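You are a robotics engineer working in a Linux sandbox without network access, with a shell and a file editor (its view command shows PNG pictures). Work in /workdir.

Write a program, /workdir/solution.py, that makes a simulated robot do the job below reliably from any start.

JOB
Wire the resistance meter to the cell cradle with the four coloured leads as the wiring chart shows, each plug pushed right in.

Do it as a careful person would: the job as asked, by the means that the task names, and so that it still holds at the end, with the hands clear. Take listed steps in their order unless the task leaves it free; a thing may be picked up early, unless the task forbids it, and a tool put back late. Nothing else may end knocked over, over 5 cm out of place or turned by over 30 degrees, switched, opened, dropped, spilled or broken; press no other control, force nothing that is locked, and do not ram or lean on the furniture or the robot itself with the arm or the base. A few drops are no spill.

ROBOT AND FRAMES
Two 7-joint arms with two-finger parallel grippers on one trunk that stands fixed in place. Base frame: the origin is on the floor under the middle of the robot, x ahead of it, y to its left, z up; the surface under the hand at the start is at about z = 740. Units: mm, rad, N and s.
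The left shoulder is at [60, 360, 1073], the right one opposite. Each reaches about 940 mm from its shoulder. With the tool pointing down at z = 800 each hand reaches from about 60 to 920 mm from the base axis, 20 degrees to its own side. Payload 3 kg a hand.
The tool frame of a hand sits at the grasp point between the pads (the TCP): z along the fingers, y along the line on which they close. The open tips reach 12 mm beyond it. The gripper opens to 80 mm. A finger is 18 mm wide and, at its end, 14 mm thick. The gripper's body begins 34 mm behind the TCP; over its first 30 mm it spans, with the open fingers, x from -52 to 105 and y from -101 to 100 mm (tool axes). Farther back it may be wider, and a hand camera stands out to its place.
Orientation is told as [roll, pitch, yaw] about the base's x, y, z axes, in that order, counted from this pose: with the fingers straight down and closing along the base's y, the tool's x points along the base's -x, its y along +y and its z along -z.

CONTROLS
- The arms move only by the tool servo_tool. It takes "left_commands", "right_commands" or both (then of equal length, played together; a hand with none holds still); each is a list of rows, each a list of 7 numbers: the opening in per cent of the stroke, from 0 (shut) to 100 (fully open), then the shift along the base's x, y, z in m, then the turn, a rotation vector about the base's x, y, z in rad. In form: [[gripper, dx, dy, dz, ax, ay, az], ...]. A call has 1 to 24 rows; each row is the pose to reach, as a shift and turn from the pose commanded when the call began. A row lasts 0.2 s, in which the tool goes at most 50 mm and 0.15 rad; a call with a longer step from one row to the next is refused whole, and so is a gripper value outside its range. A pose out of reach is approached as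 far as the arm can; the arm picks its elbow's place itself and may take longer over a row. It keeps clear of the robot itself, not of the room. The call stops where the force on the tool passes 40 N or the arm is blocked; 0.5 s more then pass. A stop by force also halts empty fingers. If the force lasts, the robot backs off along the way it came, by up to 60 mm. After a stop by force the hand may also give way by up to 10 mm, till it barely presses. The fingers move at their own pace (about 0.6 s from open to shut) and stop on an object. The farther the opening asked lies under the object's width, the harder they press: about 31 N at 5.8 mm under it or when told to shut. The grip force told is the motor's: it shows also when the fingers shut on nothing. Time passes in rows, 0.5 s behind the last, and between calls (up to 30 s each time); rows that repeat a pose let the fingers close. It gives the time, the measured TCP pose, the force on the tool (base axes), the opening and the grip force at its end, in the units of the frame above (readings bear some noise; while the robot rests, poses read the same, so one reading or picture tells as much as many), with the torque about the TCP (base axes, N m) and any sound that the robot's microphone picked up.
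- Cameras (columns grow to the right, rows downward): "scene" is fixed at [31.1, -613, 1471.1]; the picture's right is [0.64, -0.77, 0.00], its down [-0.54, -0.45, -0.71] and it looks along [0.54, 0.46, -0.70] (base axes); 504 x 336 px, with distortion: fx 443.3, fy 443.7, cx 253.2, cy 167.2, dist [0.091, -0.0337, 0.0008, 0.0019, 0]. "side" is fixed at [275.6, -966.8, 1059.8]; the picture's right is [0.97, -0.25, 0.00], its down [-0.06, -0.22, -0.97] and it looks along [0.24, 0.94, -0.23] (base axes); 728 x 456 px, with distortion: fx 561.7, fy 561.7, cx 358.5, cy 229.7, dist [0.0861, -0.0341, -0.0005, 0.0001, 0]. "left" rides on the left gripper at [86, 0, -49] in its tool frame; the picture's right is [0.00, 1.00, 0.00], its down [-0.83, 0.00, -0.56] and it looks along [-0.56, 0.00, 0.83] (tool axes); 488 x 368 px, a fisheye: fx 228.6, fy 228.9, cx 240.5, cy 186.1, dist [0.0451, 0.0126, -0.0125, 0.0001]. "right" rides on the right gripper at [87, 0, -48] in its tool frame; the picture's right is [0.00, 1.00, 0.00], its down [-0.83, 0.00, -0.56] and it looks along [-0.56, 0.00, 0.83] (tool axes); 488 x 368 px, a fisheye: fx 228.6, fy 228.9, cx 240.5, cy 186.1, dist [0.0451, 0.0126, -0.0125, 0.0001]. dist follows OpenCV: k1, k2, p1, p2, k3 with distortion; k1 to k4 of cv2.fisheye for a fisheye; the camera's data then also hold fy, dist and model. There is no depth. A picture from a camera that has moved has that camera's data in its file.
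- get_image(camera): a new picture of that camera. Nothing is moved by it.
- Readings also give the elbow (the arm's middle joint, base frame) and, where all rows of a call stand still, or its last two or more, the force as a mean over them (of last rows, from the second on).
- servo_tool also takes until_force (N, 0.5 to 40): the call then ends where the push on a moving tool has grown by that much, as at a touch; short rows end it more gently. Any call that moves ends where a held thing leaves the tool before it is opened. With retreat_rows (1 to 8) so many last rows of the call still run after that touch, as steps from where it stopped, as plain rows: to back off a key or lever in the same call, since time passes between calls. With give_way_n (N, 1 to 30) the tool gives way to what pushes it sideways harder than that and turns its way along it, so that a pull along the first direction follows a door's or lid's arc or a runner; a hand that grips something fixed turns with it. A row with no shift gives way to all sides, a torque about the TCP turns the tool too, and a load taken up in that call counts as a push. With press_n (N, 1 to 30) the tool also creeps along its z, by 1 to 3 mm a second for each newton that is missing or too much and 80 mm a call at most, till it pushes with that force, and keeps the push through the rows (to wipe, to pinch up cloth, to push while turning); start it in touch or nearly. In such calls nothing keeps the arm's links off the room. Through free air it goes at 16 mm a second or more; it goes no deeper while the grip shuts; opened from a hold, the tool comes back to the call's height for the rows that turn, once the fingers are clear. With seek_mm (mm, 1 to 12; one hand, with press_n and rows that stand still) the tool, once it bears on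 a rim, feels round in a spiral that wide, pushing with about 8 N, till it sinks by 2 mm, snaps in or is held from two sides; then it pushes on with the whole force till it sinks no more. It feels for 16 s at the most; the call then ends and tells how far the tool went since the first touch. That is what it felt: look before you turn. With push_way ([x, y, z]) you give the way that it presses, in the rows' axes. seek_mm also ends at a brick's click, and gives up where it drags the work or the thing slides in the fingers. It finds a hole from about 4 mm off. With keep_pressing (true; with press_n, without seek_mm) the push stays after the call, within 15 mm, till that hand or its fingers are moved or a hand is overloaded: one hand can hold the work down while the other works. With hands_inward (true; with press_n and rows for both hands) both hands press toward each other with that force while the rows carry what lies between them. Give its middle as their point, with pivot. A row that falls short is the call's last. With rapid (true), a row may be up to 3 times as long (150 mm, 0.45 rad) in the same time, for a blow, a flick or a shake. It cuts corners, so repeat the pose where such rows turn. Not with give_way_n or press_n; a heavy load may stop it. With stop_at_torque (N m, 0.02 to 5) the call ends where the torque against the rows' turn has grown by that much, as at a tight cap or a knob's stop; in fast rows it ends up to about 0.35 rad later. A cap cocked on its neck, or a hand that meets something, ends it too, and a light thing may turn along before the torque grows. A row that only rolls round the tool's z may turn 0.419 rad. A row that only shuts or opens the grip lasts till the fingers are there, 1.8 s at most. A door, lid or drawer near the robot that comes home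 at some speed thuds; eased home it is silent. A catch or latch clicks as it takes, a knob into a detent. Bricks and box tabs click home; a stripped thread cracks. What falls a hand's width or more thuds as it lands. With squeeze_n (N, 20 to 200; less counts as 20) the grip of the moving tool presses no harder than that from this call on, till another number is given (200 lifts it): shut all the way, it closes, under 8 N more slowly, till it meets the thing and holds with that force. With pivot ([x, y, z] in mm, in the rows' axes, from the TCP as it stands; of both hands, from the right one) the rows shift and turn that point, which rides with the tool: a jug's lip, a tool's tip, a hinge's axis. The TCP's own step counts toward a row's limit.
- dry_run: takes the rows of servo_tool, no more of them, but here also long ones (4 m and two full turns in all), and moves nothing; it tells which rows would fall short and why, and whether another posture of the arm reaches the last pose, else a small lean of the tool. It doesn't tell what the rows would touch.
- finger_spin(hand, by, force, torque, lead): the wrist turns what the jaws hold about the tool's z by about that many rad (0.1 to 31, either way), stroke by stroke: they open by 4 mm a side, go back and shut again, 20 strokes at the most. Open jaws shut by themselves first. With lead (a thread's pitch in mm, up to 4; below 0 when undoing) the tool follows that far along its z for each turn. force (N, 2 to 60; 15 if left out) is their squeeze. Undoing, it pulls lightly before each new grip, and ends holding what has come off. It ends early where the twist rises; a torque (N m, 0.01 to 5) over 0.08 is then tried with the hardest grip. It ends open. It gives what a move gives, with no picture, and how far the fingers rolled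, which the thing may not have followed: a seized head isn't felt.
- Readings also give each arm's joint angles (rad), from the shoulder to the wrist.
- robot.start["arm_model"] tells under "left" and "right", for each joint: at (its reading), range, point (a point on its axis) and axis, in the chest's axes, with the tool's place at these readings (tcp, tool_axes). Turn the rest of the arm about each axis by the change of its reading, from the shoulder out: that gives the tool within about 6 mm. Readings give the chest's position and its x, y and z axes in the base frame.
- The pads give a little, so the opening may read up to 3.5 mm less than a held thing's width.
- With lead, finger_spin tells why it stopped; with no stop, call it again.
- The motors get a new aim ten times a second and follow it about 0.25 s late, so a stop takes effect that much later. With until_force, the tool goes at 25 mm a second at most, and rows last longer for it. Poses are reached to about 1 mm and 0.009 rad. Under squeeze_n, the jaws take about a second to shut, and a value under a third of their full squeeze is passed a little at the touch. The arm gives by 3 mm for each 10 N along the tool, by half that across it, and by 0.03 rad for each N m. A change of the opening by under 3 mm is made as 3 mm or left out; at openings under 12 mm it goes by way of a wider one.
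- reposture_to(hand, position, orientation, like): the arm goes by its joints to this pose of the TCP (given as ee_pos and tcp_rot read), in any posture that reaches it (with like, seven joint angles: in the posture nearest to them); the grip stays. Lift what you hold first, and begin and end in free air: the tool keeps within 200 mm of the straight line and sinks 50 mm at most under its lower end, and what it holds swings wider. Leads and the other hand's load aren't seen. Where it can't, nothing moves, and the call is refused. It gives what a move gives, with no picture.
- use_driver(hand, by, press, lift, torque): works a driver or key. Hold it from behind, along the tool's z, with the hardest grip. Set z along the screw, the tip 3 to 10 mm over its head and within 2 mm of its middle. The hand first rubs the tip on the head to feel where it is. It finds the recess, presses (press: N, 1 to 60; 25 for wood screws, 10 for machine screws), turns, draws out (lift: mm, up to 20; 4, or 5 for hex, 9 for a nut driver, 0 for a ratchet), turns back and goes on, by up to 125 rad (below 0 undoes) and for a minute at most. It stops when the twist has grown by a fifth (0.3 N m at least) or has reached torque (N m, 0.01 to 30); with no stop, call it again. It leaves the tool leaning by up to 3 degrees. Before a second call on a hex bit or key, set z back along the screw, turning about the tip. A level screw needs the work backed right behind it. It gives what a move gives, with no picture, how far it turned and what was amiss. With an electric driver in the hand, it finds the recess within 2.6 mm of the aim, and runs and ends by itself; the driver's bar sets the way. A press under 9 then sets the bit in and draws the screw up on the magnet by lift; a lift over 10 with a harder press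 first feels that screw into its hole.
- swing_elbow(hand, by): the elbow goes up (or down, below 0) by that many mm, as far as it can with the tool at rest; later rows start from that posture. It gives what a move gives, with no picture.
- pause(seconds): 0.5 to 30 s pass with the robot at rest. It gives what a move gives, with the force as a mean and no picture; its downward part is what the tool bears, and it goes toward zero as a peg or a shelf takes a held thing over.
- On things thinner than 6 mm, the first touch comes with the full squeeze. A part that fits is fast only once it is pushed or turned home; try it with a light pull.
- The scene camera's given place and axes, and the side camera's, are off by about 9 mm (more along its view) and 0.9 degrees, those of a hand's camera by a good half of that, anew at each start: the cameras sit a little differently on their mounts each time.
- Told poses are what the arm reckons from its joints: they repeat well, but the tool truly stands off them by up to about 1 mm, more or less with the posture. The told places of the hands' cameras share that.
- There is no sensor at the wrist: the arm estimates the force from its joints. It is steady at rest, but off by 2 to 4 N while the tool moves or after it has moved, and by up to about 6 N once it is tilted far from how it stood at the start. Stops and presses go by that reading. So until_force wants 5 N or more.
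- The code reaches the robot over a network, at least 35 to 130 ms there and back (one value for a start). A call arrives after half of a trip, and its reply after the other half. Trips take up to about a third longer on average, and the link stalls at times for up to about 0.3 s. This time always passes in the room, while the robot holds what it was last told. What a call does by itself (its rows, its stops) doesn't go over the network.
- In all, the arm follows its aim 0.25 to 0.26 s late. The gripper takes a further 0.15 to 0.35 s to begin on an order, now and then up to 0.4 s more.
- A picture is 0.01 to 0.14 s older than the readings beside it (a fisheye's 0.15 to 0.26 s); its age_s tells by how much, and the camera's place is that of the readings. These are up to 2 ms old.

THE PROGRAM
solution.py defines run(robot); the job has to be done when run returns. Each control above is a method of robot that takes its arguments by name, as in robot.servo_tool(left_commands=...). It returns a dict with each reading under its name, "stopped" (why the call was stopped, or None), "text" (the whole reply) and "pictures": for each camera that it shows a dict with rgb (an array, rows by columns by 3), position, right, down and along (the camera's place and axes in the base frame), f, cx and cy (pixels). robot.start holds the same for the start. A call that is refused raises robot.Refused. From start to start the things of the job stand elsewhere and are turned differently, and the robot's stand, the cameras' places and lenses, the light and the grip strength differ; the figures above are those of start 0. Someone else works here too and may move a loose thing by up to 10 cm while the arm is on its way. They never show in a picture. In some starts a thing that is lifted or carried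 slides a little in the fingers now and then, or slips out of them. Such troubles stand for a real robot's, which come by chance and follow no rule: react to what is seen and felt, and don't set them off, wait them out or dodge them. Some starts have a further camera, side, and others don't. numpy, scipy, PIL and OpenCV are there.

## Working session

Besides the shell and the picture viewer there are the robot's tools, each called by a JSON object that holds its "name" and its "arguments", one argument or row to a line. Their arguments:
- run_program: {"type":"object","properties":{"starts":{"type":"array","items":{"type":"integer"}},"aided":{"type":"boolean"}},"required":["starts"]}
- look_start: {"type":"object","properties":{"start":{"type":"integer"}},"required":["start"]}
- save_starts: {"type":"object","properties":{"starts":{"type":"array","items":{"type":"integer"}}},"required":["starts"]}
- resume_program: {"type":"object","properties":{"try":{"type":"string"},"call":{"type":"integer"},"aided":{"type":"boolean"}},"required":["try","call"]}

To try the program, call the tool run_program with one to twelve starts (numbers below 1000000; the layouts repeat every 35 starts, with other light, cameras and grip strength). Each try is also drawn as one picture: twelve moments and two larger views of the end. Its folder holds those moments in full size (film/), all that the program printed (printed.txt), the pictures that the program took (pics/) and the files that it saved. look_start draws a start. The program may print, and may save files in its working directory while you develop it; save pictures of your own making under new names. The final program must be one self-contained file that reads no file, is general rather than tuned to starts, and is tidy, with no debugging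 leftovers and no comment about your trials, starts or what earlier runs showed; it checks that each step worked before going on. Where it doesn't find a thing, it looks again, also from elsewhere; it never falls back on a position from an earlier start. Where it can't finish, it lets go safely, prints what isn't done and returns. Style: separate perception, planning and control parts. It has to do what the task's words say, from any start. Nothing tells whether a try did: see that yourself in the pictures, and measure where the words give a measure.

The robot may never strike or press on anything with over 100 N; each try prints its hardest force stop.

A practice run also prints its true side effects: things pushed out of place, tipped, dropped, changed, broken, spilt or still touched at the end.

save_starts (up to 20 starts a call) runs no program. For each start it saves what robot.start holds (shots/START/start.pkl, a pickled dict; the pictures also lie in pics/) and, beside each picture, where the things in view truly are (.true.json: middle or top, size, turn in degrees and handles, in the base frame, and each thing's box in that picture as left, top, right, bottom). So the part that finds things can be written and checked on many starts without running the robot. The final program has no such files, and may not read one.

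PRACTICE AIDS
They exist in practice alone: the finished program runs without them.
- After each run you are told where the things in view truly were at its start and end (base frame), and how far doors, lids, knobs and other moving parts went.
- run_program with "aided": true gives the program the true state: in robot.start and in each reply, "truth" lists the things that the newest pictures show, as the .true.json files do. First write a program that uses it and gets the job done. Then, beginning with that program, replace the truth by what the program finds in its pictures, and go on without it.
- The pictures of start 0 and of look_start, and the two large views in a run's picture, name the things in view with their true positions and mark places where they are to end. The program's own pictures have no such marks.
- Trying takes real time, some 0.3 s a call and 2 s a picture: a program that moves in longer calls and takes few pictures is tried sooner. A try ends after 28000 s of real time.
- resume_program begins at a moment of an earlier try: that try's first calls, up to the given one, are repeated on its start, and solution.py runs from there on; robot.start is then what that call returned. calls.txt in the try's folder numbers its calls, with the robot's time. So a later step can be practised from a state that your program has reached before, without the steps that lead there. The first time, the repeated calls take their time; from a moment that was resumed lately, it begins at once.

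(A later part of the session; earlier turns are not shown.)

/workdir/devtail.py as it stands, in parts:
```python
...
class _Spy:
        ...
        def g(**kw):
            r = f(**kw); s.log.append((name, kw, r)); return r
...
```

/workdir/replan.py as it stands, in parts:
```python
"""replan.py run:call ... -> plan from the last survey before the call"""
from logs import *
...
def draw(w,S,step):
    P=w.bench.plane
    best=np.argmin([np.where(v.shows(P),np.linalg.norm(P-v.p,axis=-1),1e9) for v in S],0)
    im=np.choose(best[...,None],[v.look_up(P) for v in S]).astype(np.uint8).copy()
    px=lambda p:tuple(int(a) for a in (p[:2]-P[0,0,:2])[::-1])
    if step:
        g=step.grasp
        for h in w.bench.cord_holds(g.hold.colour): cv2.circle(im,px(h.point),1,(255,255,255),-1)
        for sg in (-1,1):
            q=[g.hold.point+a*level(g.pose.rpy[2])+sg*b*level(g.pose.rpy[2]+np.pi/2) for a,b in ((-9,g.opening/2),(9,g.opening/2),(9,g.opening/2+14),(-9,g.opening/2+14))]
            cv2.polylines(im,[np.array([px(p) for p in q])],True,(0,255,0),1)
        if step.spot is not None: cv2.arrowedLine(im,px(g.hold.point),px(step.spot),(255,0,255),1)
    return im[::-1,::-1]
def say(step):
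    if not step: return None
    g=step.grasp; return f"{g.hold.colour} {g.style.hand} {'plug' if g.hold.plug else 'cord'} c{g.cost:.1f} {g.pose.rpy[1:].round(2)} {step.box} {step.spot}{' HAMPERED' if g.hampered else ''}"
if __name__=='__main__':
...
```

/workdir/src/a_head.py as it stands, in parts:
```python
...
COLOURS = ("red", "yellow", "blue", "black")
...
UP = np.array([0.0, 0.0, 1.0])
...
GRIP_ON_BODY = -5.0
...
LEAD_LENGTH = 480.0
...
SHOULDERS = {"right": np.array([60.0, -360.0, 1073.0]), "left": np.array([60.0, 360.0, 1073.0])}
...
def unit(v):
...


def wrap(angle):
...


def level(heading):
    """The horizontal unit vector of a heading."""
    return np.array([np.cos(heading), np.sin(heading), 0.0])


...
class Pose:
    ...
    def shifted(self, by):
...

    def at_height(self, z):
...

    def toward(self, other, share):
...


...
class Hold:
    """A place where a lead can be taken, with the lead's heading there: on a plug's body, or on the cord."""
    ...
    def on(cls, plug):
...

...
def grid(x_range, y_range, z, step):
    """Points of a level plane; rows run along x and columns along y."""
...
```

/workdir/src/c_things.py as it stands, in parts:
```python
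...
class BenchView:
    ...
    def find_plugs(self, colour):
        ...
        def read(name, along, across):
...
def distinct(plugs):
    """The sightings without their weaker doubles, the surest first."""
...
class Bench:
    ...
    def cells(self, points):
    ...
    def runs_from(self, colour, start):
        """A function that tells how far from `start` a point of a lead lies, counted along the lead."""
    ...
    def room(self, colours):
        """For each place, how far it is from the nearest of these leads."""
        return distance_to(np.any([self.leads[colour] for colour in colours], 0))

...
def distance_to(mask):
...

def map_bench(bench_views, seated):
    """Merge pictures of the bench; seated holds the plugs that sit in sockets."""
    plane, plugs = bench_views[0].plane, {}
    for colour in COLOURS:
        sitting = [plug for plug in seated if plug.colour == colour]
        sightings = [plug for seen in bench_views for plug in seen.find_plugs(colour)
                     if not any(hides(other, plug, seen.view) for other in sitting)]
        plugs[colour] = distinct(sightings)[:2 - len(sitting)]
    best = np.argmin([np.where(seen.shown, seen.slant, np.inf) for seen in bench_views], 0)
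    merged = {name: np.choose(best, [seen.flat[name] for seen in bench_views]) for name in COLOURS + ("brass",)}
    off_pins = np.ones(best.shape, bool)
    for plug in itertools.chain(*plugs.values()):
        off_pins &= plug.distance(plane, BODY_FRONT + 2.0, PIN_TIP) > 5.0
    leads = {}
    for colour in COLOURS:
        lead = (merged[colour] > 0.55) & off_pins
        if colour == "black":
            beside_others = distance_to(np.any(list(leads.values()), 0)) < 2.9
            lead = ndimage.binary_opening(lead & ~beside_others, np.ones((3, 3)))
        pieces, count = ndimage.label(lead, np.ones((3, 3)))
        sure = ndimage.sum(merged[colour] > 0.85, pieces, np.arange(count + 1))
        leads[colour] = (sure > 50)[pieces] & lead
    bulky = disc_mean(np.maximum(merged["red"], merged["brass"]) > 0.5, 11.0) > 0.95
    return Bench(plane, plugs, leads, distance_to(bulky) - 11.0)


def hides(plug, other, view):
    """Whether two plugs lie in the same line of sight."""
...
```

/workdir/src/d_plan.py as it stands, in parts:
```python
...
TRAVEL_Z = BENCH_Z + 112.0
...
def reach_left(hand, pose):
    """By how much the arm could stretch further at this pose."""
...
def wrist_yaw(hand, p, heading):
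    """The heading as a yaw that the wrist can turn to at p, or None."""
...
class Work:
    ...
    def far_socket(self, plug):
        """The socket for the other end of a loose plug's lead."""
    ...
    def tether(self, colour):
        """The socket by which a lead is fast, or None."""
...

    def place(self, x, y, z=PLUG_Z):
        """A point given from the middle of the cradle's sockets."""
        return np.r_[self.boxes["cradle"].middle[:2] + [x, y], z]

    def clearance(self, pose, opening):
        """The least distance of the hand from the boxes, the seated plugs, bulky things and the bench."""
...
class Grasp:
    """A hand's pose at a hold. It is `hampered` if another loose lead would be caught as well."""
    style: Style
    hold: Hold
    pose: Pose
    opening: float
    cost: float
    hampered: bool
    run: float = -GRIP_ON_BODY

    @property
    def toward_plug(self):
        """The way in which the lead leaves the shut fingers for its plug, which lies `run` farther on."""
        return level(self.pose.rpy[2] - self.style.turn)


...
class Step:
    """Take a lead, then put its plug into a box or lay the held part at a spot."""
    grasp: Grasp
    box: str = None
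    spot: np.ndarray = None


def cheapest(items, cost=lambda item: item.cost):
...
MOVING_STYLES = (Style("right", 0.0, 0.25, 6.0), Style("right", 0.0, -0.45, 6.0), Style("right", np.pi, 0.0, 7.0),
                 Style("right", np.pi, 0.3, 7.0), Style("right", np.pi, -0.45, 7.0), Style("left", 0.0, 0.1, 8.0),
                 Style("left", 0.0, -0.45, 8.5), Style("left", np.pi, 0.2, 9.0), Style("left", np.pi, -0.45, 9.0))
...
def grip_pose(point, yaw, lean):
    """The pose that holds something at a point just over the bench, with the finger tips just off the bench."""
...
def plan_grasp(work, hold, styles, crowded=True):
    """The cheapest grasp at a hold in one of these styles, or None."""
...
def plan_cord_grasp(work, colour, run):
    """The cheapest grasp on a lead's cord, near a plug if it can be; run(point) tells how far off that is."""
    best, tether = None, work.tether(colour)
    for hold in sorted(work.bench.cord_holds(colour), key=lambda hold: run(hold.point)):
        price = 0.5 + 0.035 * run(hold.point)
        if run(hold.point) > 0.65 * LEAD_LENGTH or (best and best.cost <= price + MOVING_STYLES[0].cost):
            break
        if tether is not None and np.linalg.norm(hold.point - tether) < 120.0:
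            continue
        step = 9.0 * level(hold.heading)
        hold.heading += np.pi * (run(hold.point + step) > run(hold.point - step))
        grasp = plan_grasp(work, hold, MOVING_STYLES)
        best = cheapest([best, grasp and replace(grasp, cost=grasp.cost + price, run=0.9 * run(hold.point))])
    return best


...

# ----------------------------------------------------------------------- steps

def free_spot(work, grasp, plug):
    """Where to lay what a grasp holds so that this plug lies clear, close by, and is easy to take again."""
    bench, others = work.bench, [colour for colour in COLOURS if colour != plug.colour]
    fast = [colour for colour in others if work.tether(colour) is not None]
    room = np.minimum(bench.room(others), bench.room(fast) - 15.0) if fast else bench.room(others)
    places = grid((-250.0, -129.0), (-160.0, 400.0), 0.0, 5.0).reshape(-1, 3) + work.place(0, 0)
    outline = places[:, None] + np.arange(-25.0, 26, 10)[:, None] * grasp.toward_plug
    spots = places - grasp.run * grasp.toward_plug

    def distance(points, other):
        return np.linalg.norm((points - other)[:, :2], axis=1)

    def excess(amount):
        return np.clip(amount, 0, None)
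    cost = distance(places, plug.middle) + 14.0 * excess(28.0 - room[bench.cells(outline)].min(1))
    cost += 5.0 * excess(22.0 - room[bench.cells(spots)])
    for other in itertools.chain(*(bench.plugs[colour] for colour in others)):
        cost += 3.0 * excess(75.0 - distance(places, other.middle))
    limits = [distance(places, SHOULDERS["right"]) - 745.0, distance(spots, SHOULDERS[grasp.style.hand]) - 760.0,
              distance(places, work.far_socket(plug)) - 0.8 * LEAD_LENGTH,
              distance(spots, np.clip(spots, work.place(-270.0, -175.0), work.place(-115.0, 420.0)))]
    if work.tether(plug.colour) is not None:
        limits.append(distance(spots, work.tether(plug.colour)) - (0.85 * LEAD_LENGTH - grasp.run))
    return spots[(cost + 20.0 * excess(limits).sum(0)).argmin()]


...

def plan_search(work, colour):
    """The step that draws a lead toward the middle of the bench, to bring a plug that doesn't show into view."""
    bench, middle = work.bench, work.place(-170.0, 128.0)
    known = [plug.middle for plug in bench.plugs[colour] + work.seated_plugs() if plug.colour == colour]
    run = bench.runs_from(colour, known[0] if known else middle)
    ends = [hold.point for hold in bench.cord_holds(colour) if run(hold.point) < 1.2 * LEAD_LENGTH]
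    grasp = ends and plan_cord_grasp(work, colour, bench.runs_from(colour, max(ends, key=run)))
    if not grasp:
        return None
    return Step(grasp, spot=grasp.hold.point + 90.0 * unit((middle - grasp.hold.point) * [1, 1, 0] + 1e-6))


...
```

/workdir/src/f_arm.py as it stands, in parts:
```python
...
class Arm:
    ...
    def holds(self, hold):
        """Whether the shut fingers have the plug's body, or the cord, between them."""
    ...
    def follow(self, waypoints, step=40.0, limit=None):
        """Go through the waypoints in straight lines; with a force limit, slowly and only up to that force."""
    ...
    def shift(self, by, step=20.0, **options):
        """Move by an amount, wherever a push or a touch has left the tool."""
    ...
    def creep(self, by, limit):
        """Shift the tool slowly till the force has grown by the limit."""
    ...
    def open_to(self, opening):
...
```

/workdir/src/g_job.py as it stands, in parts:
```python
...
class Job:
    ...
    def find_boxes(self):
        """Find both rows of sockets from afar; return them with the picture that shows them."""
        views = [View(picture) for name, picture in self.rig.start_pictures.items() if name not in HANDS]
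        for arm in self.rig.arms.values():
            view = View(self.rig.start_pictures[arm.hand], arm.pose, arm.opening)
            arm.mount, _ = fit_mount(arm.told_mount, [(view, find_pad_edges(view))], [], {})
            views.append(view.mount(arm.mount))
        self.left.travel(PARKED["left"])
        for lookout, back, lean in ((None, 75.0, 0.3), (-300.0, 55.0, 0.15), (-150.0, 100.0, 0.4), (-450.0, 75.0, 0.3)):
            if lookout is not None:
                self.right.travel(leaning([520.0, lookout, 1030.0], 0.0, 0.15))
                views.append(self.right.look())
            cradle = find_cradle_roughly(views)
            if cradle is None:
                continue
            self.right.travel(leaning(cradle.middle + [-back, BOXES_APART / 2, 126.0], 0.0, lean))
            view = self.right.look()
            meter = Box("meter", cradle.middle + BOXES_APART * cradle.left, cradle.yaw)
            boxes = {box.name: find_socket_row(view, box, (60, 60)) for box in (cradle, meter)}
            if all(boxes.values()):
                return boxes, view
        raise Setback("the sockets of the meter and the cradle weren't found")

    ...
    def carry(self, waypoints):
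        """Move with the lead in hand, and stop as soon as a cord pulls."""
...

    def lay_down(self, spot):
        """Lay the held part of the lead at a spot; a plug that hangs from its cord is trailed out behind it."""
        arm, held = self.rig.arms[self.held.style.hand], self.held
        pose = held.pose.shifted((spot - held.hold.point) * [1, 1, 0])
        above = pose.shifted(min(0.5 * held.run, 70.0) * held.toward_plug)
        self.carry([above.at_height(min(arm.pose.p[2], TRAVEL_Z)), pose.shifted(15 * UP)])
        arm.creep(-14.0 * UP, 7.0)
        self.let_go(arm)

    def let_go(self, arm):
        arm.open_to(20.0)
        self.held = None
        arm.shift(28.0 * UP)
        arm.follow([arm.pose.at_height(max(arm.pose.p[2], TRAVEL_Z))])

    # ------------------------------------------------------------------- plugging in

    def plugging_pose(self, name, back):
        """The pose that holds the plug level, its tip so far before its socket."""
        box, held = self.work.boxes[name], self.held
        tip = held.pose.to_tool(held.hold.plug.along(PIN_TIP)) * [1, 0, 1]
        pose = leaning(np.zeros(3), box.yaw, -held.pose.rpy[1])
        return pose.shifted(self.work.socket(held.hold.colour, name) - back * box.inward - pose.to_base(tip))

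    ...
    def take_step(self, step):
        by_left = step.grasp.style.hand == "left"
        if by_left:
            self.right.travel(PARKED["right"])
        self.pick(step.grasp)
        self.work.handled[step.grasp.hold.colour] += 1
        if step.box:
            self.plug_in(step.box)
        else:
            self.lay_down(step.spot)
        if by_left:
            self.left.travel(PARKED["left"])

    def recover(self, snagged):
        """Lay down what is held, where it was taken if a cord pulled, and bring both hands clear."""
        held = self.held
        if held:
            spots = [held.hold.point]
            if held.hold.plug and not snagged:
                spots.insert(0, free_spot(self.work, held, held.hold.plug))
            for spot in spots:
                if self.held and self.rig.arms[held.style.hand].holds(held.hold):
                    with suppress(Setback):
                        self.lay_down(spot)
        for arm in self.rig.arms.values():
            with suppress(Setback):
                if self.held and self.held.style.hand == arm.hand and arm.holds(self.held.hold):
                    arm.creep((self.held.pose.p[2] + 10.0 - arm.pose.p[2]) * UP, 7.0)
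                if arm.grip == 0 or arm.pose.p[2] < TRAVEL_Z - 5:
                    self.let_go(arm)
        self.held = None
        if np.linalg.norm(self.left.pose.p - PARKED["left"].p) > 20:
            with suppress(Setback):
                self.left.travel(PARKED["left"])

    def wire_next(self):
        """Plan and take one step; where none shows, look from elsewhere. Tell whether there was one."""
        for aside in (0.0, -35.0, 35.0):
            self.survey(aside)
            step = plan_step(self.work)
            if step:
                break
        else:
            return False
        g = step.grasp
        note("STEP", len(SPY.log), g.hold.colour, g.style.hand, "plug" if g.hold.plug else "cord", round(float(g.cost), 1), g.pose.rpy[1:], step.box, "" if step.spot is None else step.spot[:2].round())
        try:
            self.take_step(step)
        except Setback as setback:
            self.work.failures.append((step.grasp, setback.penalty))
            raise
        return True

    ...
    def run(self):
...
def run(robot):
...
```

View /workdir/runs/015_start18/mine.png

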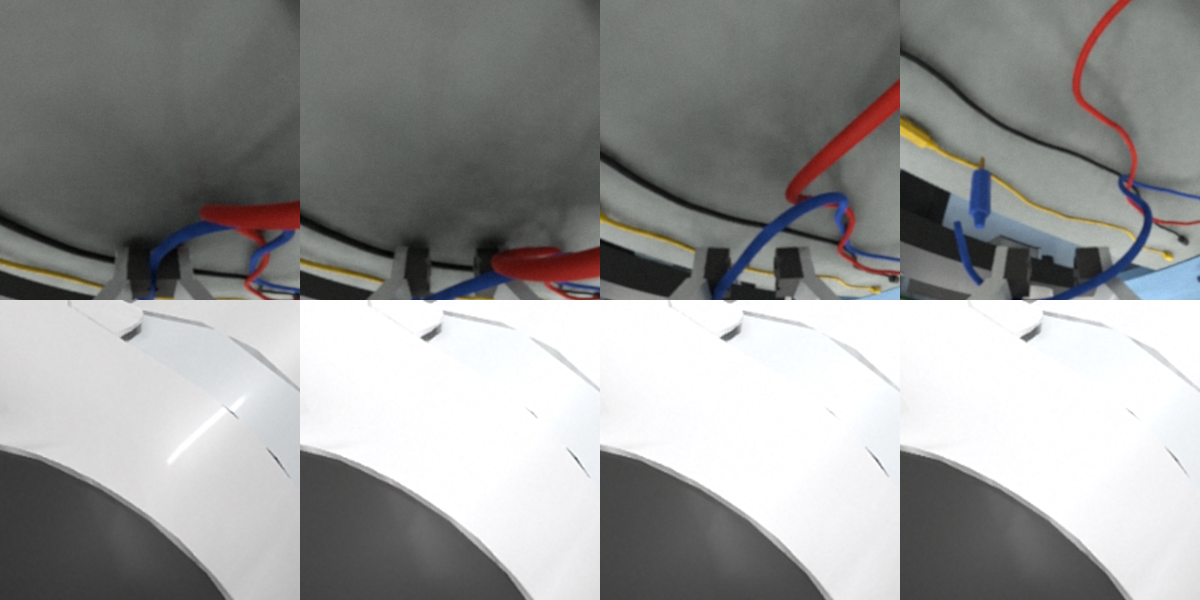

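```bash
cd /workdir && python - <<'E'
p='src/a_head.py'; s=open(p).read()
s=s.replace('''    return np.array([np.cos(heading), np.sin(heading), 0.0])
''','''    return np.stack([np.cos(heading), np.sin(heading), np.zeros_like(heading, float)], -1)
''')
open(p,'w').write(s)
p='src/d_plan.py'; s=open(p).read()
old=s[s.index("def free_spot("):s.index("def plan_search(")]
s=s.replace(old,'''def rate_places(work, plug, places, axes):
    """What it costs to have a plug lie at these places along these axes, rather than clear and easy to take."""
    bench, others = work.bench, [colour for colour in COLOURS if colour != plug.colour]
    room = np.minimum(bench.room(others), bench.room(work.fast_leads(others)) - 15.0)
    outline = places[:, None] + np.arange(-25.0, 26, 10)[:, None] * axes[:, None]
    cost = apart(places, plug.middle) + 14.0 * excess(28.0 - room[bench.cells(outline)].min(1))
    for other in itertools.chain(*(bench.plugs[colour] for colour in others)):
        cost += 3.0 * excess(75.0 - apart(places, other.middle))
    before_boxes = 65.0 + 65.0 * np.where(axes[:, 0] > 0, np.abs(axes[:, 1]), 1.0)
    limits = [places[:, 0] + before_boxes - work.place(0, 0)[0],
              apart(places, np.clip(places, work.place(-255.0, -160.0), work.place(0.0, 400.0))),
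              apart(places, SHOULDERS["right"]) - 745.0, apart(places, work.far_socket(plug)) - 0.8 * LEAD_LENGTH]
    return cost + 20.0 * excess(limits).sum(0)


def plan_laying(work, grasp, plug):
    """The pose at which to lay down a grasp for the sake of this plug, or None.

    A plug close to the fingers turns with them; one that is farther off is dragged behind them.
    """
    bench, style, yaw = work.bench, grasp.style, grasp.pose.rpy[2]
    others = [colour for colour in COLOURS if colour != plug.colour]
    heading, dragged = wrap(yaw - style.turn), grasp.run > DRAGGING_RUN
    points = work.place(0, 0, grasp.hold.point[2]) + grid((-270.0, -60.0), (-175.0, 420.0), 0.0, 6.0).reshape(-1, 3)
    turns = np.array([0.0] if dragged else [0.0, -0.35, -0.7]) * np.clip(heading, -2.0, 2.0)
    spots, turns = np.tile(points, (len(turns), 1)), np.repeat(turns, len(points))
    axes = unit((plug.middle - spots) * [1, 1, 0] + 1e-6) if dragged else level(heading + turns)
    cost = rate_places(work, plug, spots + grasp.run * axes, axes) + 25.0 * np.abs(turns)
    cost += 3.0 * excess(20.0 - bench.room(others)[bench.cells(spots)])
    cost += 6.0 * excess(45.0 - bench.room(work.fast_leads(others))[bench.cells(spots)])
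    cost += 20.0 * dragged * excess(grasp.run + 50.0 - apart(spots, plug.middle))
    if work.tether(plug.colour) is not None:
        cost += 20.0 * excess(apart(spots, work.tether(plug.colour)) + grasp.run - 0.88 * LEAD_LENGTH)
    for index in np.argsort(cost)[:1500:2]:
        pose = grip_pose(spots[index], yaw + turns[index], style.lean)
        turned = wrist_yaw(style.hand, pose.p, pose.rpy[2])
        above = over_laying(grasp, pose)
        if (turned is not None and abs(turned - pose.rpy[2]) < 1.0
                and min(reach_left(style.hand, pose), reach_left(style.hand, above)) > 5.0
                and min(work.clearance(at, RELEASE_OPENING) for at in (pose, pose.toward(above, 0.4))) > 5.0):
            return pose
    return None


def over_laying(grasp, pose):
    """The pose from which to come down for laying, so that a plug that hangs from its cord is trailed out."""
    trail = 0.5 * grasp.run if grasp.run <= DRAGGING_RUN else 0.0
    return pose.shifted(trail * level(pose.rpy[2] - grasp.style.turn)).at_height(TRAVEL_Z)


def plan_move(work, plug):
    """The step that moves a plug to a better place, by its body or by its cord; or None."""
    grasp = plan_grasp(work, Hold.on(plug), MOVING_STYLES)
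    if grasp is None or grasp.cost > 8.0:
        grasp = cheapest([grasp, plan_cord_grasp(work, plug.colour, work.bench.runs_from(plug.colour, plug.middle))])
    laying = grasp and plan_laying(work, grasp, plug)
    return laying and Step(grasp, laying=laying)


''')
s=s.replace('''    run: float = -GRIP_ON_BODY

    @property
    def toward_plug(self):
        """The way in which the lead leaves the shut fingers for its plug, which lies `run` farther on."""
        return level(self.pose.rpy[2] - self.style.turn)
''','''    run: float = -GRIP_ON_BODY
''')
s=s.replace('''    """A hand's pose at a hold. It is `hampered` if another loose lead would be caught as well."""''','''    """A hand's pose at a hold, `run` from the plug. It is `hampered` if another loose lead would be caught too."""''')
s=s.replace("run=0.9 * run(hold.point)","run=0.95 * run(hold.point)")
s=s.replace('''    """Take a lead, then put its plug into a box or lay the held part at a spot."""''','''    """Take a lead, then put its plug into a box or lay it down elsewhere."""''')
s=s.replace("    spot: np.ndarray = None\n","    laying: Pose = None\n")
s=s.replace("Step(grasp, spot=grasp.hold.point + 90.0 * unit((middle - grasp.hold.point) * [1, 1, 0] + 1e-6))","Step(grasp, laying=grasp.pose.shifted(90.0 * unit((middle - grasp.hold.point) * [1, 1, 0] + 1e-6)))")
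s=s.replace('''    def place(self, x''','''    def fast_leads(self, colours):
        return [colour for colour in colours if self.tether(colour) is not None]

    def place(self, x''')
s=s.replace('''# ----------------------------------------------------------------------- steps

''','''# ----------------------------------------------------------------------- steps

DRAGGING_RUN, RELEASE_OPENING = 90.0, 44.0


def apart(points, other):
    """Level distances."""
    return np.linalg.norm((points - other)[..., :2], axis=-1)


def excess(amount):
    return np.clip(amount, 0, None)


''')
open(p,'w').write(s)
p='src/c_things.py'; s=open(p).read()
s=s.replace("return distance_to(np.any([self.leads[colour] for colour in colours], 0))","return distance_to(np.any([np.zeros(self.bulky.shape), *(self.leads[colour] for colour in colours)], 0))")
open(p,'w').write(s)
p='src/g_job.py'; s=open(p).read()
old=s[s.index("    def lay_down"):s.index("    # ------------------------------------------------------------------- plugging in")]
s=s.replace(old,'''    def lay_down(self, pose):
        arm = self.rig.arms[self.held.style.hand]
        self.carry([over_laying(self.held, pose), pose.shifted(15 * UP)])
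        arm.creep(-14.0 * UP, 7.0)
        self.let_go(arm, RELEASE_OPENING)

    def let_go(self, arm, opening):
        arm.open_to(opening)
        self.held = None
        arm.shift(28.0 * UP)
        arm.follow([arm.pose.at_height(max(arm.pose.p[2], TRAVEL_Z))])

''')
s=s.replace("self.lay_down(step.spot)","self.lay_down(step.laying)")
old=s[s.index("        held = self.held\n        if held:"):s.index("        for arm in self.rig.arms.values():\n            with suppress")]
s=s.replace(old,'''        held = self.held
        if held:
            better = held.hold.plug and not snagged and plan_laying(self.work, held, held.hold.plug)
            for pose in filter(None, (better, held.pose)):
                if self.held and self.rig.arms[held.style.hand].holds(held.hold):
                    with suppress(Setback):
                        self.lay_down(pose)
''')
s=s.replace("self.let_go(arm)","self.let_go(arm, 20.0)")
s=s.replace('"" if step.spot is None else step.spot[:2].round()','"" if step.laying is None else (f"run {g.run:.0f}", step.laying.p[:2].round(), step.laying.rpy[2].round(2))')
s=s.replace('''"" if step.laying is None else (f"run {g.run:.0f}", step.laying.p[:2].round(), step.laying.rpy[2].round(2))''','''"" if step.laying is None else f"run {g.run:.0f} {step.laying.p[:2].round()} {step.laying.rpy[2]:.2f}"''')
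open(p,'w').write(s)
p='replan.py'; s=open(p).read()
s=s.replace("        if step.spot is not None: cv2.arrowedLine(im,px(g.hold.point),px(step.spot),(255,0,255),1)\n","""        if step.laying is not None:
            L=step.laying; cv2.line(im,px(g.hold.point),px(L.p),(255,0,255),1)
            ax=level(L.rpy[2]-g.style.turn) if g.run<=DRAGGING_RUN else unit(min(w.bench.plugs[g.hold.colour],key=lambda p:apart(p.middle,g.hold.point)).middle-L.p)
            cv2.arrowedLine(im,px(L.p),px(L.p+(g.run+27)*ax),(0,255,255),2)
""")
s=s.replace("{step.spot}","{step.laying and (round(g.run),step.laying.p[:2].round(),round(step.laying.rpy[2],2))}")
open(p,'w').write(s)
E
./build.sh; python replan.py 014_start31:21 014_start31:105 014_start31:147 014_start2:21 014_start2:40 014_start2:80 014_start18:86 014_start18:129 014_start6:21 014_start13:40 014_start33:21 013_start31:999
```

```text
014_start31:21 0 red right cord c11.5 [-0.25  0.79] None (135, array([ 596., -251.]), np.float64(0.79)) 0.8s
014_start31:105 2 blue right cord c11.8 [-0.25  1.02] None (113, array([572., 139.]), np.float64(1.02)) 0.8s
014_start31:147 3 blue right cord c10.0 [-0.25 -0.3 ] None (78, array([583.,  64.]), np.float64(-0.09)) 0.8s
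014_start2:21 0 blue left cord c10.8 [0.45 1.51] None (43, array([607., -46.]), np.float64(0.98)) 0.7s
014_start2:40 0 blue right cord c14.7 [-0.25 -0.24] None (218, array([ 511., -182.]), np.float64(-0.24)) 0.7s
014_start2:80 1 blue right cord c8.0 [-0.25  0.61] None (40, array([ 661., -105.]), np.float64(0.18)) 0.4s
014_start18:86 2 blue right cord c9.2 [0.45 1.57] None (41, array([552.,  78.]), np.float64(0.47)) 0.4s
014_start18:129 3 blue right cord c8.0 [-0.25  2.59] None (40, array([533.,  12.]), np.float64(1.19)) 0.4s
014_start6:21 0 red right cord c9.2 [0.45 1.83] None (34, array([498.,  75.]), np.float64(1.19)) 1.3s
014_start13:40 0 red right plug c0.0 [-0.2  -1.68] cradle None 0.1s
014_start33:21 0 blue left plug c9.6 [0.45 1.37] None (5, array([546., 110.]), np.float64(1.37)) 0.8s
013_start31:999 7 red right cord c11.3 [-0.   -1.54] None (55, array([ 538., -182.]), np.float64(-1.54)) 0.6s
```

View /workdir/v/a.png

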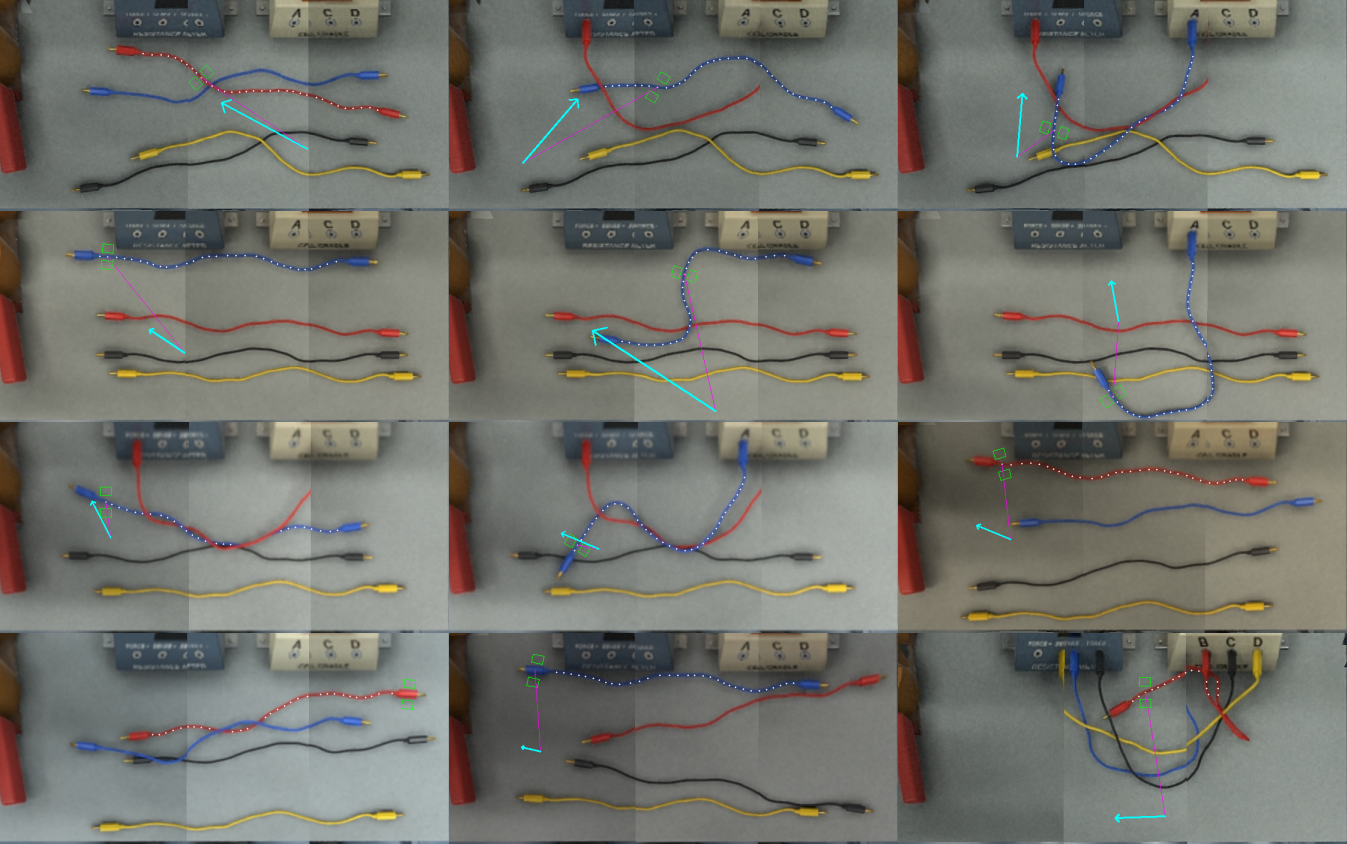

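```bash
cd /workdir && python - <<'E'
p='src/c_things.py'; s=open(p).read()
old=s[s.index("def map_bench("):s.index("    off_pins =")]
s=s.replace(old,'''def map_bench(bench_views, seated):
    """Merge pictures of the bench; seated holds the plugs that sit in sockets.

    Each place is taken from the steepest view, but a finished lead hangs in the air and is taken from its neighbour too.
    """
    plane, plugs, merged = bench_views[0].plane, {}, {}
    slants = np.array([np.where(seen.shown, seen.slant, 9.0) for seen in bench_views])
    for name in COLOURS + ("brass",):
        overlap = 0.25 if sum(plug.colour == name for plug in seated) == 2 else 0.0
        merged[name] = ([seen.flat[name] for seen in bench_views] * (slants <= slants.min(0) + overlap)).max(0)
    for colour in COLOURS:
        sitting = [plug for plug in seated if plug.colour == colour]
        sightings = [plug for seen in bench_views for plug in seen.find_plugs(colour)
                     if not any(hides(other, plug, seen.view) for other in sitting)]
        plugs[colour] = distinct(sightings)[:2 - len(sitting)]
''')
s=s.replace("np.ones(best.shape, bool)","np.ones(plane.shape[:2], bool)")
open(p,'w').write(s)
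p='src/d_plan.py'; s=open(p).read()
s=s.replace('''    cost += 20.0 * dragged * excess(grasp.run + 50.0 - apart(spots, plug.middle))
''','''    cost += dragged * (0.6 * apart(spots, grasp.hold.point) + 20.0 * excess(grasp.run + 50.0 - apart(spots, plug.middle)))
''')
open(p,'w').write(s)
E
./build.sh; python replan.py 014_start31:21 014_start31:105 014_start2:40 013_start23:279
```

```text
014_start31:21 0 red right cord c11.5 [-0.25  0.79] None (135, array([ 596., -251.]), np.float64(0.79)) 0.9s
014_start31:105 2 blue right cord c11.8 [-0.25  1.02] None (113, array([554., 115.]), np.float64(1.02)) 0.8s
014_start2:40 0 blue right cord c14.7 [-0.25 -0.24] None (218, array([ 511., -182.]), np.float64(-0.24)) 0.7s
013_start23:279 7 red right cord c16.2 [-0.25  1.02] None (253, array([ 639., -403.]), np.float64(1.02)) 0.8s
```

{"name": "run_program", "arguments": {
  "starts": [4,5,8,11,15,21],
  "aided": true
}}

```text
start 4: the program ran to its end; ended at 757 s after 335 calls; force stops 0; side effects: none; picture: runs/016_start4/film.png
truly, at the start (base frame, mm): red lead middle [670.0, -208.0, 743.0]; red plug middle [621.0, 18.0, 746.0], turned -170.0 degrees; red plug middle [719.0, -434.0, 746.0], turned -175.0 degrees; yellow lead middle [509.0, -177.0, 743.0]; yellow plug middle [522.0, 57.0, 746.0], turned 178.0 degrees; yellow plug middle [499.0, -410.0, 746.0], turned 177.0 degrees; blue lead middle [665.0, -179.0, 744.0]; blue plug middle [689.0, 54.0, 746.0], turned 178.0 degrees; blue plug middle [663.0, -407.0, 746.0], turned 12.0 degrees; black lead middle [587.0, -182.0, 743.0]; black plug middle [584.0, 52.0, 746.0], turned 1.0 degrees; black plug middle [593.0, -416.0, 746.0], turned -179.0 degrees; red tape gun middle [659.0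, 264.0, 769.0], turned 10.0 degrees; scrap tray middle [580.0, -635.0, 755.0], turned -87.0 degrees
truly, at the end (base frame, mm): red lead middle [626.0, -95.0, 767.0]; red plug middle [724.0, 35.0, 774.0], turned 90.0 degrees; red plug middle [724.0, -259.0, 774.0], turned 86.0 degrees; yellow lead middle [632.0, -174.0, 766.0]; yellow plug middle [724.0, -2.0, 774.0], turned 92.0 degrees; yellow plug middle [724.0, -335.0, 774.0], turned 77.0 degrees; blue lead middle [624.0, -151.0, 763.0]; blue plug middle [724.0, -41.0, 774.0], turned -92.0 degrees; blue plug middle [724.0, -221.0, 774.0], turned -89.0 degrees; black lead middle [613.0, -188.0, 753.0]; black plug middle [724.0, -79.0, 774.0], turned 92.0 degrees; black plug middle [724.0, -297.0, 774.0], turned 87.0 degrees; scrap tray middle [580.0, -635.0, 755.0], turned -87.0 degrees; brown carton back bottom flap middle [533.0, 495.0, 751.0], turned to 0.0 degrees (shut 90.0, open 0.0); brown carton right bottom flap middle [537.0, 465.0, 744.0], turned to -0.0 degrees (shut 90.0, open 0.0); brown carton right wall middle [620.0, 465.0, 744.0], turned to 2.0 degrees (shut 90.0, open 0.0)
truly, parts that move: brown carton back bottom flap turns from 90 (shut) to 0 (open) degrees: 0 at the start, 0 to 0 on the way, 0 at the end; brown carton right bottom flap turns from 90 (shut) to 0 (open) degrees: -0 at the start, -0 to -0 on the way, -0 at the end; brown carton right wall turns from 90 (shut) to 0 (open) degrees: 2 at the start, 2 to 2 on the way, 2 at the end; brown carton back wall turns from 90 (shut) to 0 (open) degrees: 178 at the start, 178 to 178 on the way, 178 at the end

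start 5: the program ran to its end; ended at 641 s after 286 calls; force stops 0; side effects: none; picture: runs/016_start5/film.png
truly, at the start (base frame, mm): red lead middle [624.0, -212.0, 745.0]; red plug middle [678.0, 14.0, 746.0], turned 162.0 degrees; red plug middle [602.0, -442.0, 747.0], turned -4.0 degrees; yellow lead middle [504.0, -177.0, 743.0]; yellow plug middle [507.0, 58.0, 746.0], turned -180.0 degrees; yellow plug middle [503.0, -410.0, 746.0], turned 180.0 degrees; blue lead middle [620.0, -170.0, 744.0]; blue plug middle [628.0, 65.0, 746.0], turned -179.0 degrees; blue plug middle [649.0, -390.0, 747.0], turned 40.0 degrees; black lead middle [552.0, -180.0, 743.0]; black plug middle [568.0, 53.0, 746.0], turned -4.0 degrees; black plug middle [540.0, -414.0, 746.0], turned 177.0 degrees; red tape gun middle [659.0, 214.0, 769.0], turned 10.0 degrees; scrap tray middle [580.0, -685.0, 755.0], turned -87.0 degrees
truly, at the end (base frame, mm): red lead middle [635.0, -167.0, 756.0]; red plug middle [724.0, -15.0, 774.0], turned -89.0 degrees; red plug middle [724.0, -309.0, 774.0], turned 91.0 degrees; yellow lead middle [636.0, -221.0, 762.0]; yellow plug middle [724.0, -53.0, 774.0], turned 91.0 degrees; yellow plug middle [724.0, -385.0, 774.0], turned -77.0 degrees; blue lead middle [620.0, -155.0, 754.0]; blue plug middle [724.0, -91.0, 774.0], turned -92.0 degrees; blue plug middle [724.0, -271.0, 774.0], turned -91.0 degrees; black lead middle [612.0, -236.0, 754.0]; black plug middle [724.0, -129.0, 774.0], turned 93.0 degrees; black plug middle [724.0, -347.0, 774.0], turned 82.0 degrees; scrap tray middle [580.0, -685.0, 755.0], turned -87.0 degrees; brown carton back bottom flap middle [533.0, 445.0, 751.0], turned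 to 0.0 degrees (shut 90.0, open 0.0); brown carton right bottom flap middle [537.0, 415.0, 744.0], turned to -0.0 degrees (shut 90.0, open 0.0); brown carton back wall middle [620.0, 445.0, 751.0], turned to 178.0 degrees (shut 90.0, open 0.0)
truly, parts that move: brown carton back bottom flap turns from 90 (shut) to 0 (open) degrees: 0 at the start, 0 to 0 on the way, 0 at the end; brown carton right bottom flap turns from 90 (shut) to 0 (open) degrees: -0 at the start, -0 to -0 on the way, -0 at the end; brown carton back wall turns from 90 (shut) to 0 (open) degrees: 178 at the start, 178 to 178 on the way, 178 at the end; brown carton right wall turns from 90 (shut) to 0 (open) degrees: 2 at the start, 2 to 2 on the way, 2 at the end; brown carton right top flap turns from 90 (shut) to 0 (open) degrees: -0 at the start, -0 to -0 on the way, -0 at the end

start 8: the program ran to its end; ended at 593 s after 275 calls; force stops 0; side effects: none; picture: runs/016_start8/film.png
truly, at the start (base frame, mm): red lead middle [717.0, -116.0, 743.0]; red plug middle [757.0, 113.0, 746.0], turned -177.0 degrees; red plug middle [670.0, -346.0, 746.0], turned -9.0 degrees; yellow lead middle [537.0, -105.0, 743.0]; yellow plug middle [532.0, 130.0, 746.0], turned -178.0 degrees; yellow plug middle [543.0, -338.0, 746.0], turned -178.0 degrees; blue lead middle [720.0, -122.0, 744.0]; blue plug middle [706.0, 112.0, 746.0], turned 3.0 degrees; blue plug middle [734.0, -354.0, 746.0], turned -176.0 degrees; black lead middle [572.0, -105.0, 743.0]; black plug middle [564.0, 129.0, 746.0], turned 2.0 degrees; black plug middle [584.0, -338.0, 746.0], turned -177.0 degrees; scrap tray middle [630.0, -635.0, 755.0], turned -87.0 degrees; red tape gun middle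 [709.0, 264.0, 769.0], turned 10.0 degrees
truly, at the end (base frame, mm): red lead middle [675.0, -113.0, 755.0]; red plug middle [774.0, 35.0, 774.0], turned 95.0 degrees; red plug middle [774.0, -259.0, 774.0], turned 87.0 degrees; yellow lead middle [685.0, -171.0, 762.0]; yellow plug middle [774.0, -2.0, 774.0], turned 93.0 degrees; yellow plug middle [774.0, -335.0, 774.0], turned 77.0 degrees; blue lead middle [700.0, -167.0, 753.0]; blue plug middle [774.0, -41.0, 774.0], turned -91.0 degrees; blue plug middle [774.0, -221.0, 774.0], turned 90.0 degrees; black lead middle [662.0, -186.0, 753.0]; black plug middle [774.0, -79.0, 774.0], turned 92.0 degrees; black plug middle [774.0, -297.0, 774.0], turned 72.0 degrees; scrap tray middle [630.0, -635.0, 755.0], turned -87.0 degrees; brown carton back bottom flap middle [583.0, 495.0, 751.0], turned to 0.0 degrees (shut 90.0, open 0.0); brown carton right bottom flap middle [587.0, 465.0, 744.0], turned to -0.0 degrees (shut 90.0, open 0.0); burnt anvil middle [685.0, -730.0, 754.0], turned -90.0 degrees
truly, parts that move: brown carton back bottom flap turns from 90 (shut) to 0 (open) degrees: 0 at the start, 0 to 0 on the way, 0 at the end; brown carton right bottom flap turns from 90 (shut) to 0 (open) degrees: -0 at the start, -0 to -0 on the way, -0 at the end; brown carton right wall turns from 90 (shut) to 0 (open) degrees: 2 at the start, 2 to 2 on the way, 2 at the end; brown carton right top flap turns from 90 (shut) to 0 (open) degrees: -0 at the start, -0 to -0 on the way, -0 at the end

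start 11: the program ran to its end; ended at 512 s after 231 calls; force stops 0; side effects: none; picture: runs/016_start11/film.png
truly, at the start (base frame, mm): red lead middle [553.0, -210.0, 743.0]; red plug middle [517.0, 21.0, 746.0], turned -171.0 degrees; red plug middle [589.0, -441.0, 746.0], turned -171.0 degrees; yellow lead middle [397.0, -162.0, 743.0]; yellow plug middle [407.0, 72.0, 746.0], turned 179.0 degrees; yellow plug middle [389.0, -395.0, 746.0], turned 178.0 degrees; blue lead middle [552.0, -109.0, 744.0]; blue plug middle [578.0, 124.0, 746.0], turned -6.0 degrees; blue plug middle [530.0, -341.0, 746.0], turned 173.0 degrees; black lead middle [459.0, -103.0, 743.0]; black plug middle [482.0, 130.0, 746.0], turned -5.0 degrees; black plug middle [441.0, -336.0, 746.0], turned 175.0 degrees; red tape gun middle [559.0, 264.0, 769.0], turned 10.0 degrees
truly, at the end (base frame, mm): red lead middle [528.0, -121.0, 756.0]; red plug middle [624.0, 35.0, 774.0], turned 90.0 degrees; red plug middle [624.0, -259.0, 774.0], turned 85.0 degrees; yellow lead middle [536.0, -171.0, 763.0]; yellow plug middle [624.0, -3.0, 774.0], turned 92.0 degrees; yellow plug middle [624.0, -335.0, 774.0], turned 59.0 degrees; blue lead middle [511.0, -133.0, 754.0]; blue plug middle [624.0, -41.0, 774.0], turned -92.0 degrees; blue plug middle [624.0, -221.0, 774.0], turned -88.0 degrees; black lead middle [512.0, -182.0, 754.0]; black plug middle [624.0, -79.0, 774.0], turned 92.0 degrees; black plug middle [624.0, -297.0, 774.0], turned -84.0 degrees; brown carton right bottom flap middle [437.0, 465.0, 744.0], turned to -0.0 degrees (shut 90.0, open 0.0); brown carton back bottom flap middle [433.0, 495.0, 751.0], turned to 0.0 degrees (shut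 90.0, open 0.0); scrap tray middle [480.0, -635.0, 755.0], turned -87.0 degrees; brown carton right wall middle [520.0, 465.0, 744.0], turned to 2.0 degrees (shut 90.0, open 0.0)
truly, parts that move: brown carton right bottom flap turns from 90 (shut) to 0 (open) degrees: -0 at the start, -0 to -0 on the way, -0 at the end; brown carton back bottom flap turns from 90 (shut) to 0 (open) degrees: 0 at the start, 0 to 0 on the way, 0 at the end; brown carton right wall turns from 90 (shut) to 0 (open) degrees: 2 at the start, 2 to 2 on the way, 2 at the end; brown carton back wall turns from 90 (shut) to 0 (open) degrees: 178 at the start, 178 to 178 on the way, 178 at the end; brown carton right top flap turns from 90 (shut) to 0 (open) degrees: -0 at the start, -0 to -0 on the way, -0 at the end

start 15: the program ran to its end; ended at 743 s after 340 calls; force stops 0; side effects: none; picture: runs/016_start15/film.png
truly, at the start (base frame, mm): red lead middle [645.0, -177.0, 745.0]; red plug middle [691.0, 46.0, 746.0], turned -10.0 degrees; red plug middle [619.0, -406.0, 746.0], turned 174.0 degrees; yellow lead middle [483.0, -117.0, 743.0]; yellow plug middle [489.0, 118.0, 746.0], turned 180.0 degrees; yellow plug middle [479.0, -350.0, 746.0], turned 179.0 degrees; blue lead middle [643.0, -127.0, 743.0]; blue plug middle [621.0, 102.0, 746.0], turned 5.0 degrees; blue plug middle [667.0, -352.0, 746.0], turned -168.0 degrees; black lead middle [538.0, -202.0, 743.0]; black plug middle [545.0, 32.0, 746.0], turned -1.0 degrees; black plug middle [536.0, -436.0, 746.0], turned 179.0 degrees
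truly, at the end (base frame, mm): red lead middle [647.0, -142.0, 756.0]; red plug middle [724.0, 35.0, 774.0], turned 91.0 degrees; red plug middle [724.0, -259.0, 774.0], turned 73.0 degrees; yellow lead middle [635.0, -171.0, 767.0]; yellow plug middle [724.0, -3.0, 774.0], turned 90.0 degrees; yellow plug middle [724.0, -335.0, 774.0], turned 35.0 degrees; blue lead middle [626.0, -141.0, 757.0]; blue plug middle [724.0, -221.0, 774.0], turned -92.0 degrees; blue plug middle [724.0, -41.0, 774.0], turned -90.0 degrees; black lead middle [612.0, -188.0, 760.0]; black plug middle [724.0, -79.0, 774.0], turned 92.0 degrees; black plug middle [724.0, -297.0, 774.0], turned 82.0 degrees; scrap tray middle [580.0, -635.0, 755.0], turned -87.0 degrees; brown carton back bottom flap middle [533.0, 495.0, 751.0], turned to 0.0 degrees (shut 90.0, open 0.0); brown carton right bottom flap middle [537.0, 465.0, 744.0], turned to -0.0 degrees (shut 90.0, open 0.0); brown carton right wall middle [620.0, 465.0, 744.0], turned to 2.0 degrees (shut 90.0, open 0.0)
truly, parts that move: brown carton back bottom flap turns from 90 (shut) to 0 (open) degrees: 0 at the start, 0 to 0 on the way, 0 at the end; brown carton right bottom flap turns from 90 (shut) to 0 (open) degrees: -0 at the start, -0 to -0 on the way, -0 at the end; brown carton right wall turns from 90 (shut) to 0 (open) degrees: 2 at the start, 2 to 2 on the way, 2 at the end; brown carton back wall turns from 90 (shut) to 0 (open) degrees: 178 at the start, 178 to 178 on the way, 178 at the end

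start 21: the program ran to its end; ended at 962 s after 436 calls; force stops 0; side effects: none; picture: runs/016_start21/film.png
truly, at the start (base frame, mm): red lead middle [618.0, -146.0, 744.0]; red plug middle [574.0, 77.0, 746.0], turned -179.0 degrees; red plug middle [644.0, -367.0, 746.0], turned 166.0 degrees; yellow lead middle [454.0, -167.0, 743.0]; yellow plug middle [451.0, 68.0, 746.0], turned -178.0 degrees; yellow plug middle [459.0, -400.0, 746.0], turned -179.0 degrees; blue lead middle [615.0, -145.0, 743.0]; blue plug middle [629.0, 89.0, 746.0], turned 178.0 degrees; blue plug middle [603.0, -377.0, 746.0], turned 178.0 degrees; black lead middle [510.0, -182.0, 743.0]; black plug middle [498.0, 52.0, 746.0], turned 3.0 degrees; black plug middle [526.0, -416.0, 746.0], turned -176.0 degrees
truly, at the end (base frame, mm): red lead middle [574.0, -112.0, 755.0]; red plug middle [674.0, 35.0, 774.0], turned -91.0 degrees; red plug middle [674.0, -259.0, 774.0], turned 87.0 degrees; yellow lead middle [587.0, -168.0, 763.0]; yellow plug middle [674.0, -2.0, 774.0], turned 92.0 degrees; yellow plug middle [674.0, -335.0, 774.0], turned -81.0 degrees; blue lead middle [575.0, -111.0, 754.0]; blue plug middle [674.0, -41.0, 774.0], turned 91.0 degrees; blue plug middle [674.0, -221.0, 774.0], turned 91.0 degrees; black lead middle [562.0, -187.0, 755.0]; black plug middle [674.0, -79.0, 774.0], turned 93.0 degrees; black plug middle [674.0, -297.0, 774.0], turned 41.0 degrees; scrap tray middle [530.0, -635.0, 755.0], turned -87.0 degrees; brown carton back bottom flap middle [483.0, 495.0, 751.0], turned to 0.0 degrees (shut 90.0, open 0.0); brown carton right bottom flap middle [487.0, 465.0, 744.0], turned to -0.0 degrees (shut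 90.0, open 0.0); brown carton right wall middle [570.0, 465.0, 744.0], turned to 2.0 degrees (shut 90.0, open 0.0)
truly, parts that move: brown carton back bottom flap turns from 90 (shut) to 0 (open) degrees: 0 at the start, 0 to 0 on the way, 0 at the end; brown carton right bottom flap turns from 90 (shut) to 0 (open) degrees: -0 at the start, -0 to -0 on the way, -0 at the end; brown carton right wall turns from 90 (shut) to 0 (open) degrees: 2 at the start, 2 to 2 on the way, 2 at the end; brown carton back wall turns from 90 (shut) to 0 (open) degrees: 178 at the start, 178 to 178 on the way, 178 at the end
```

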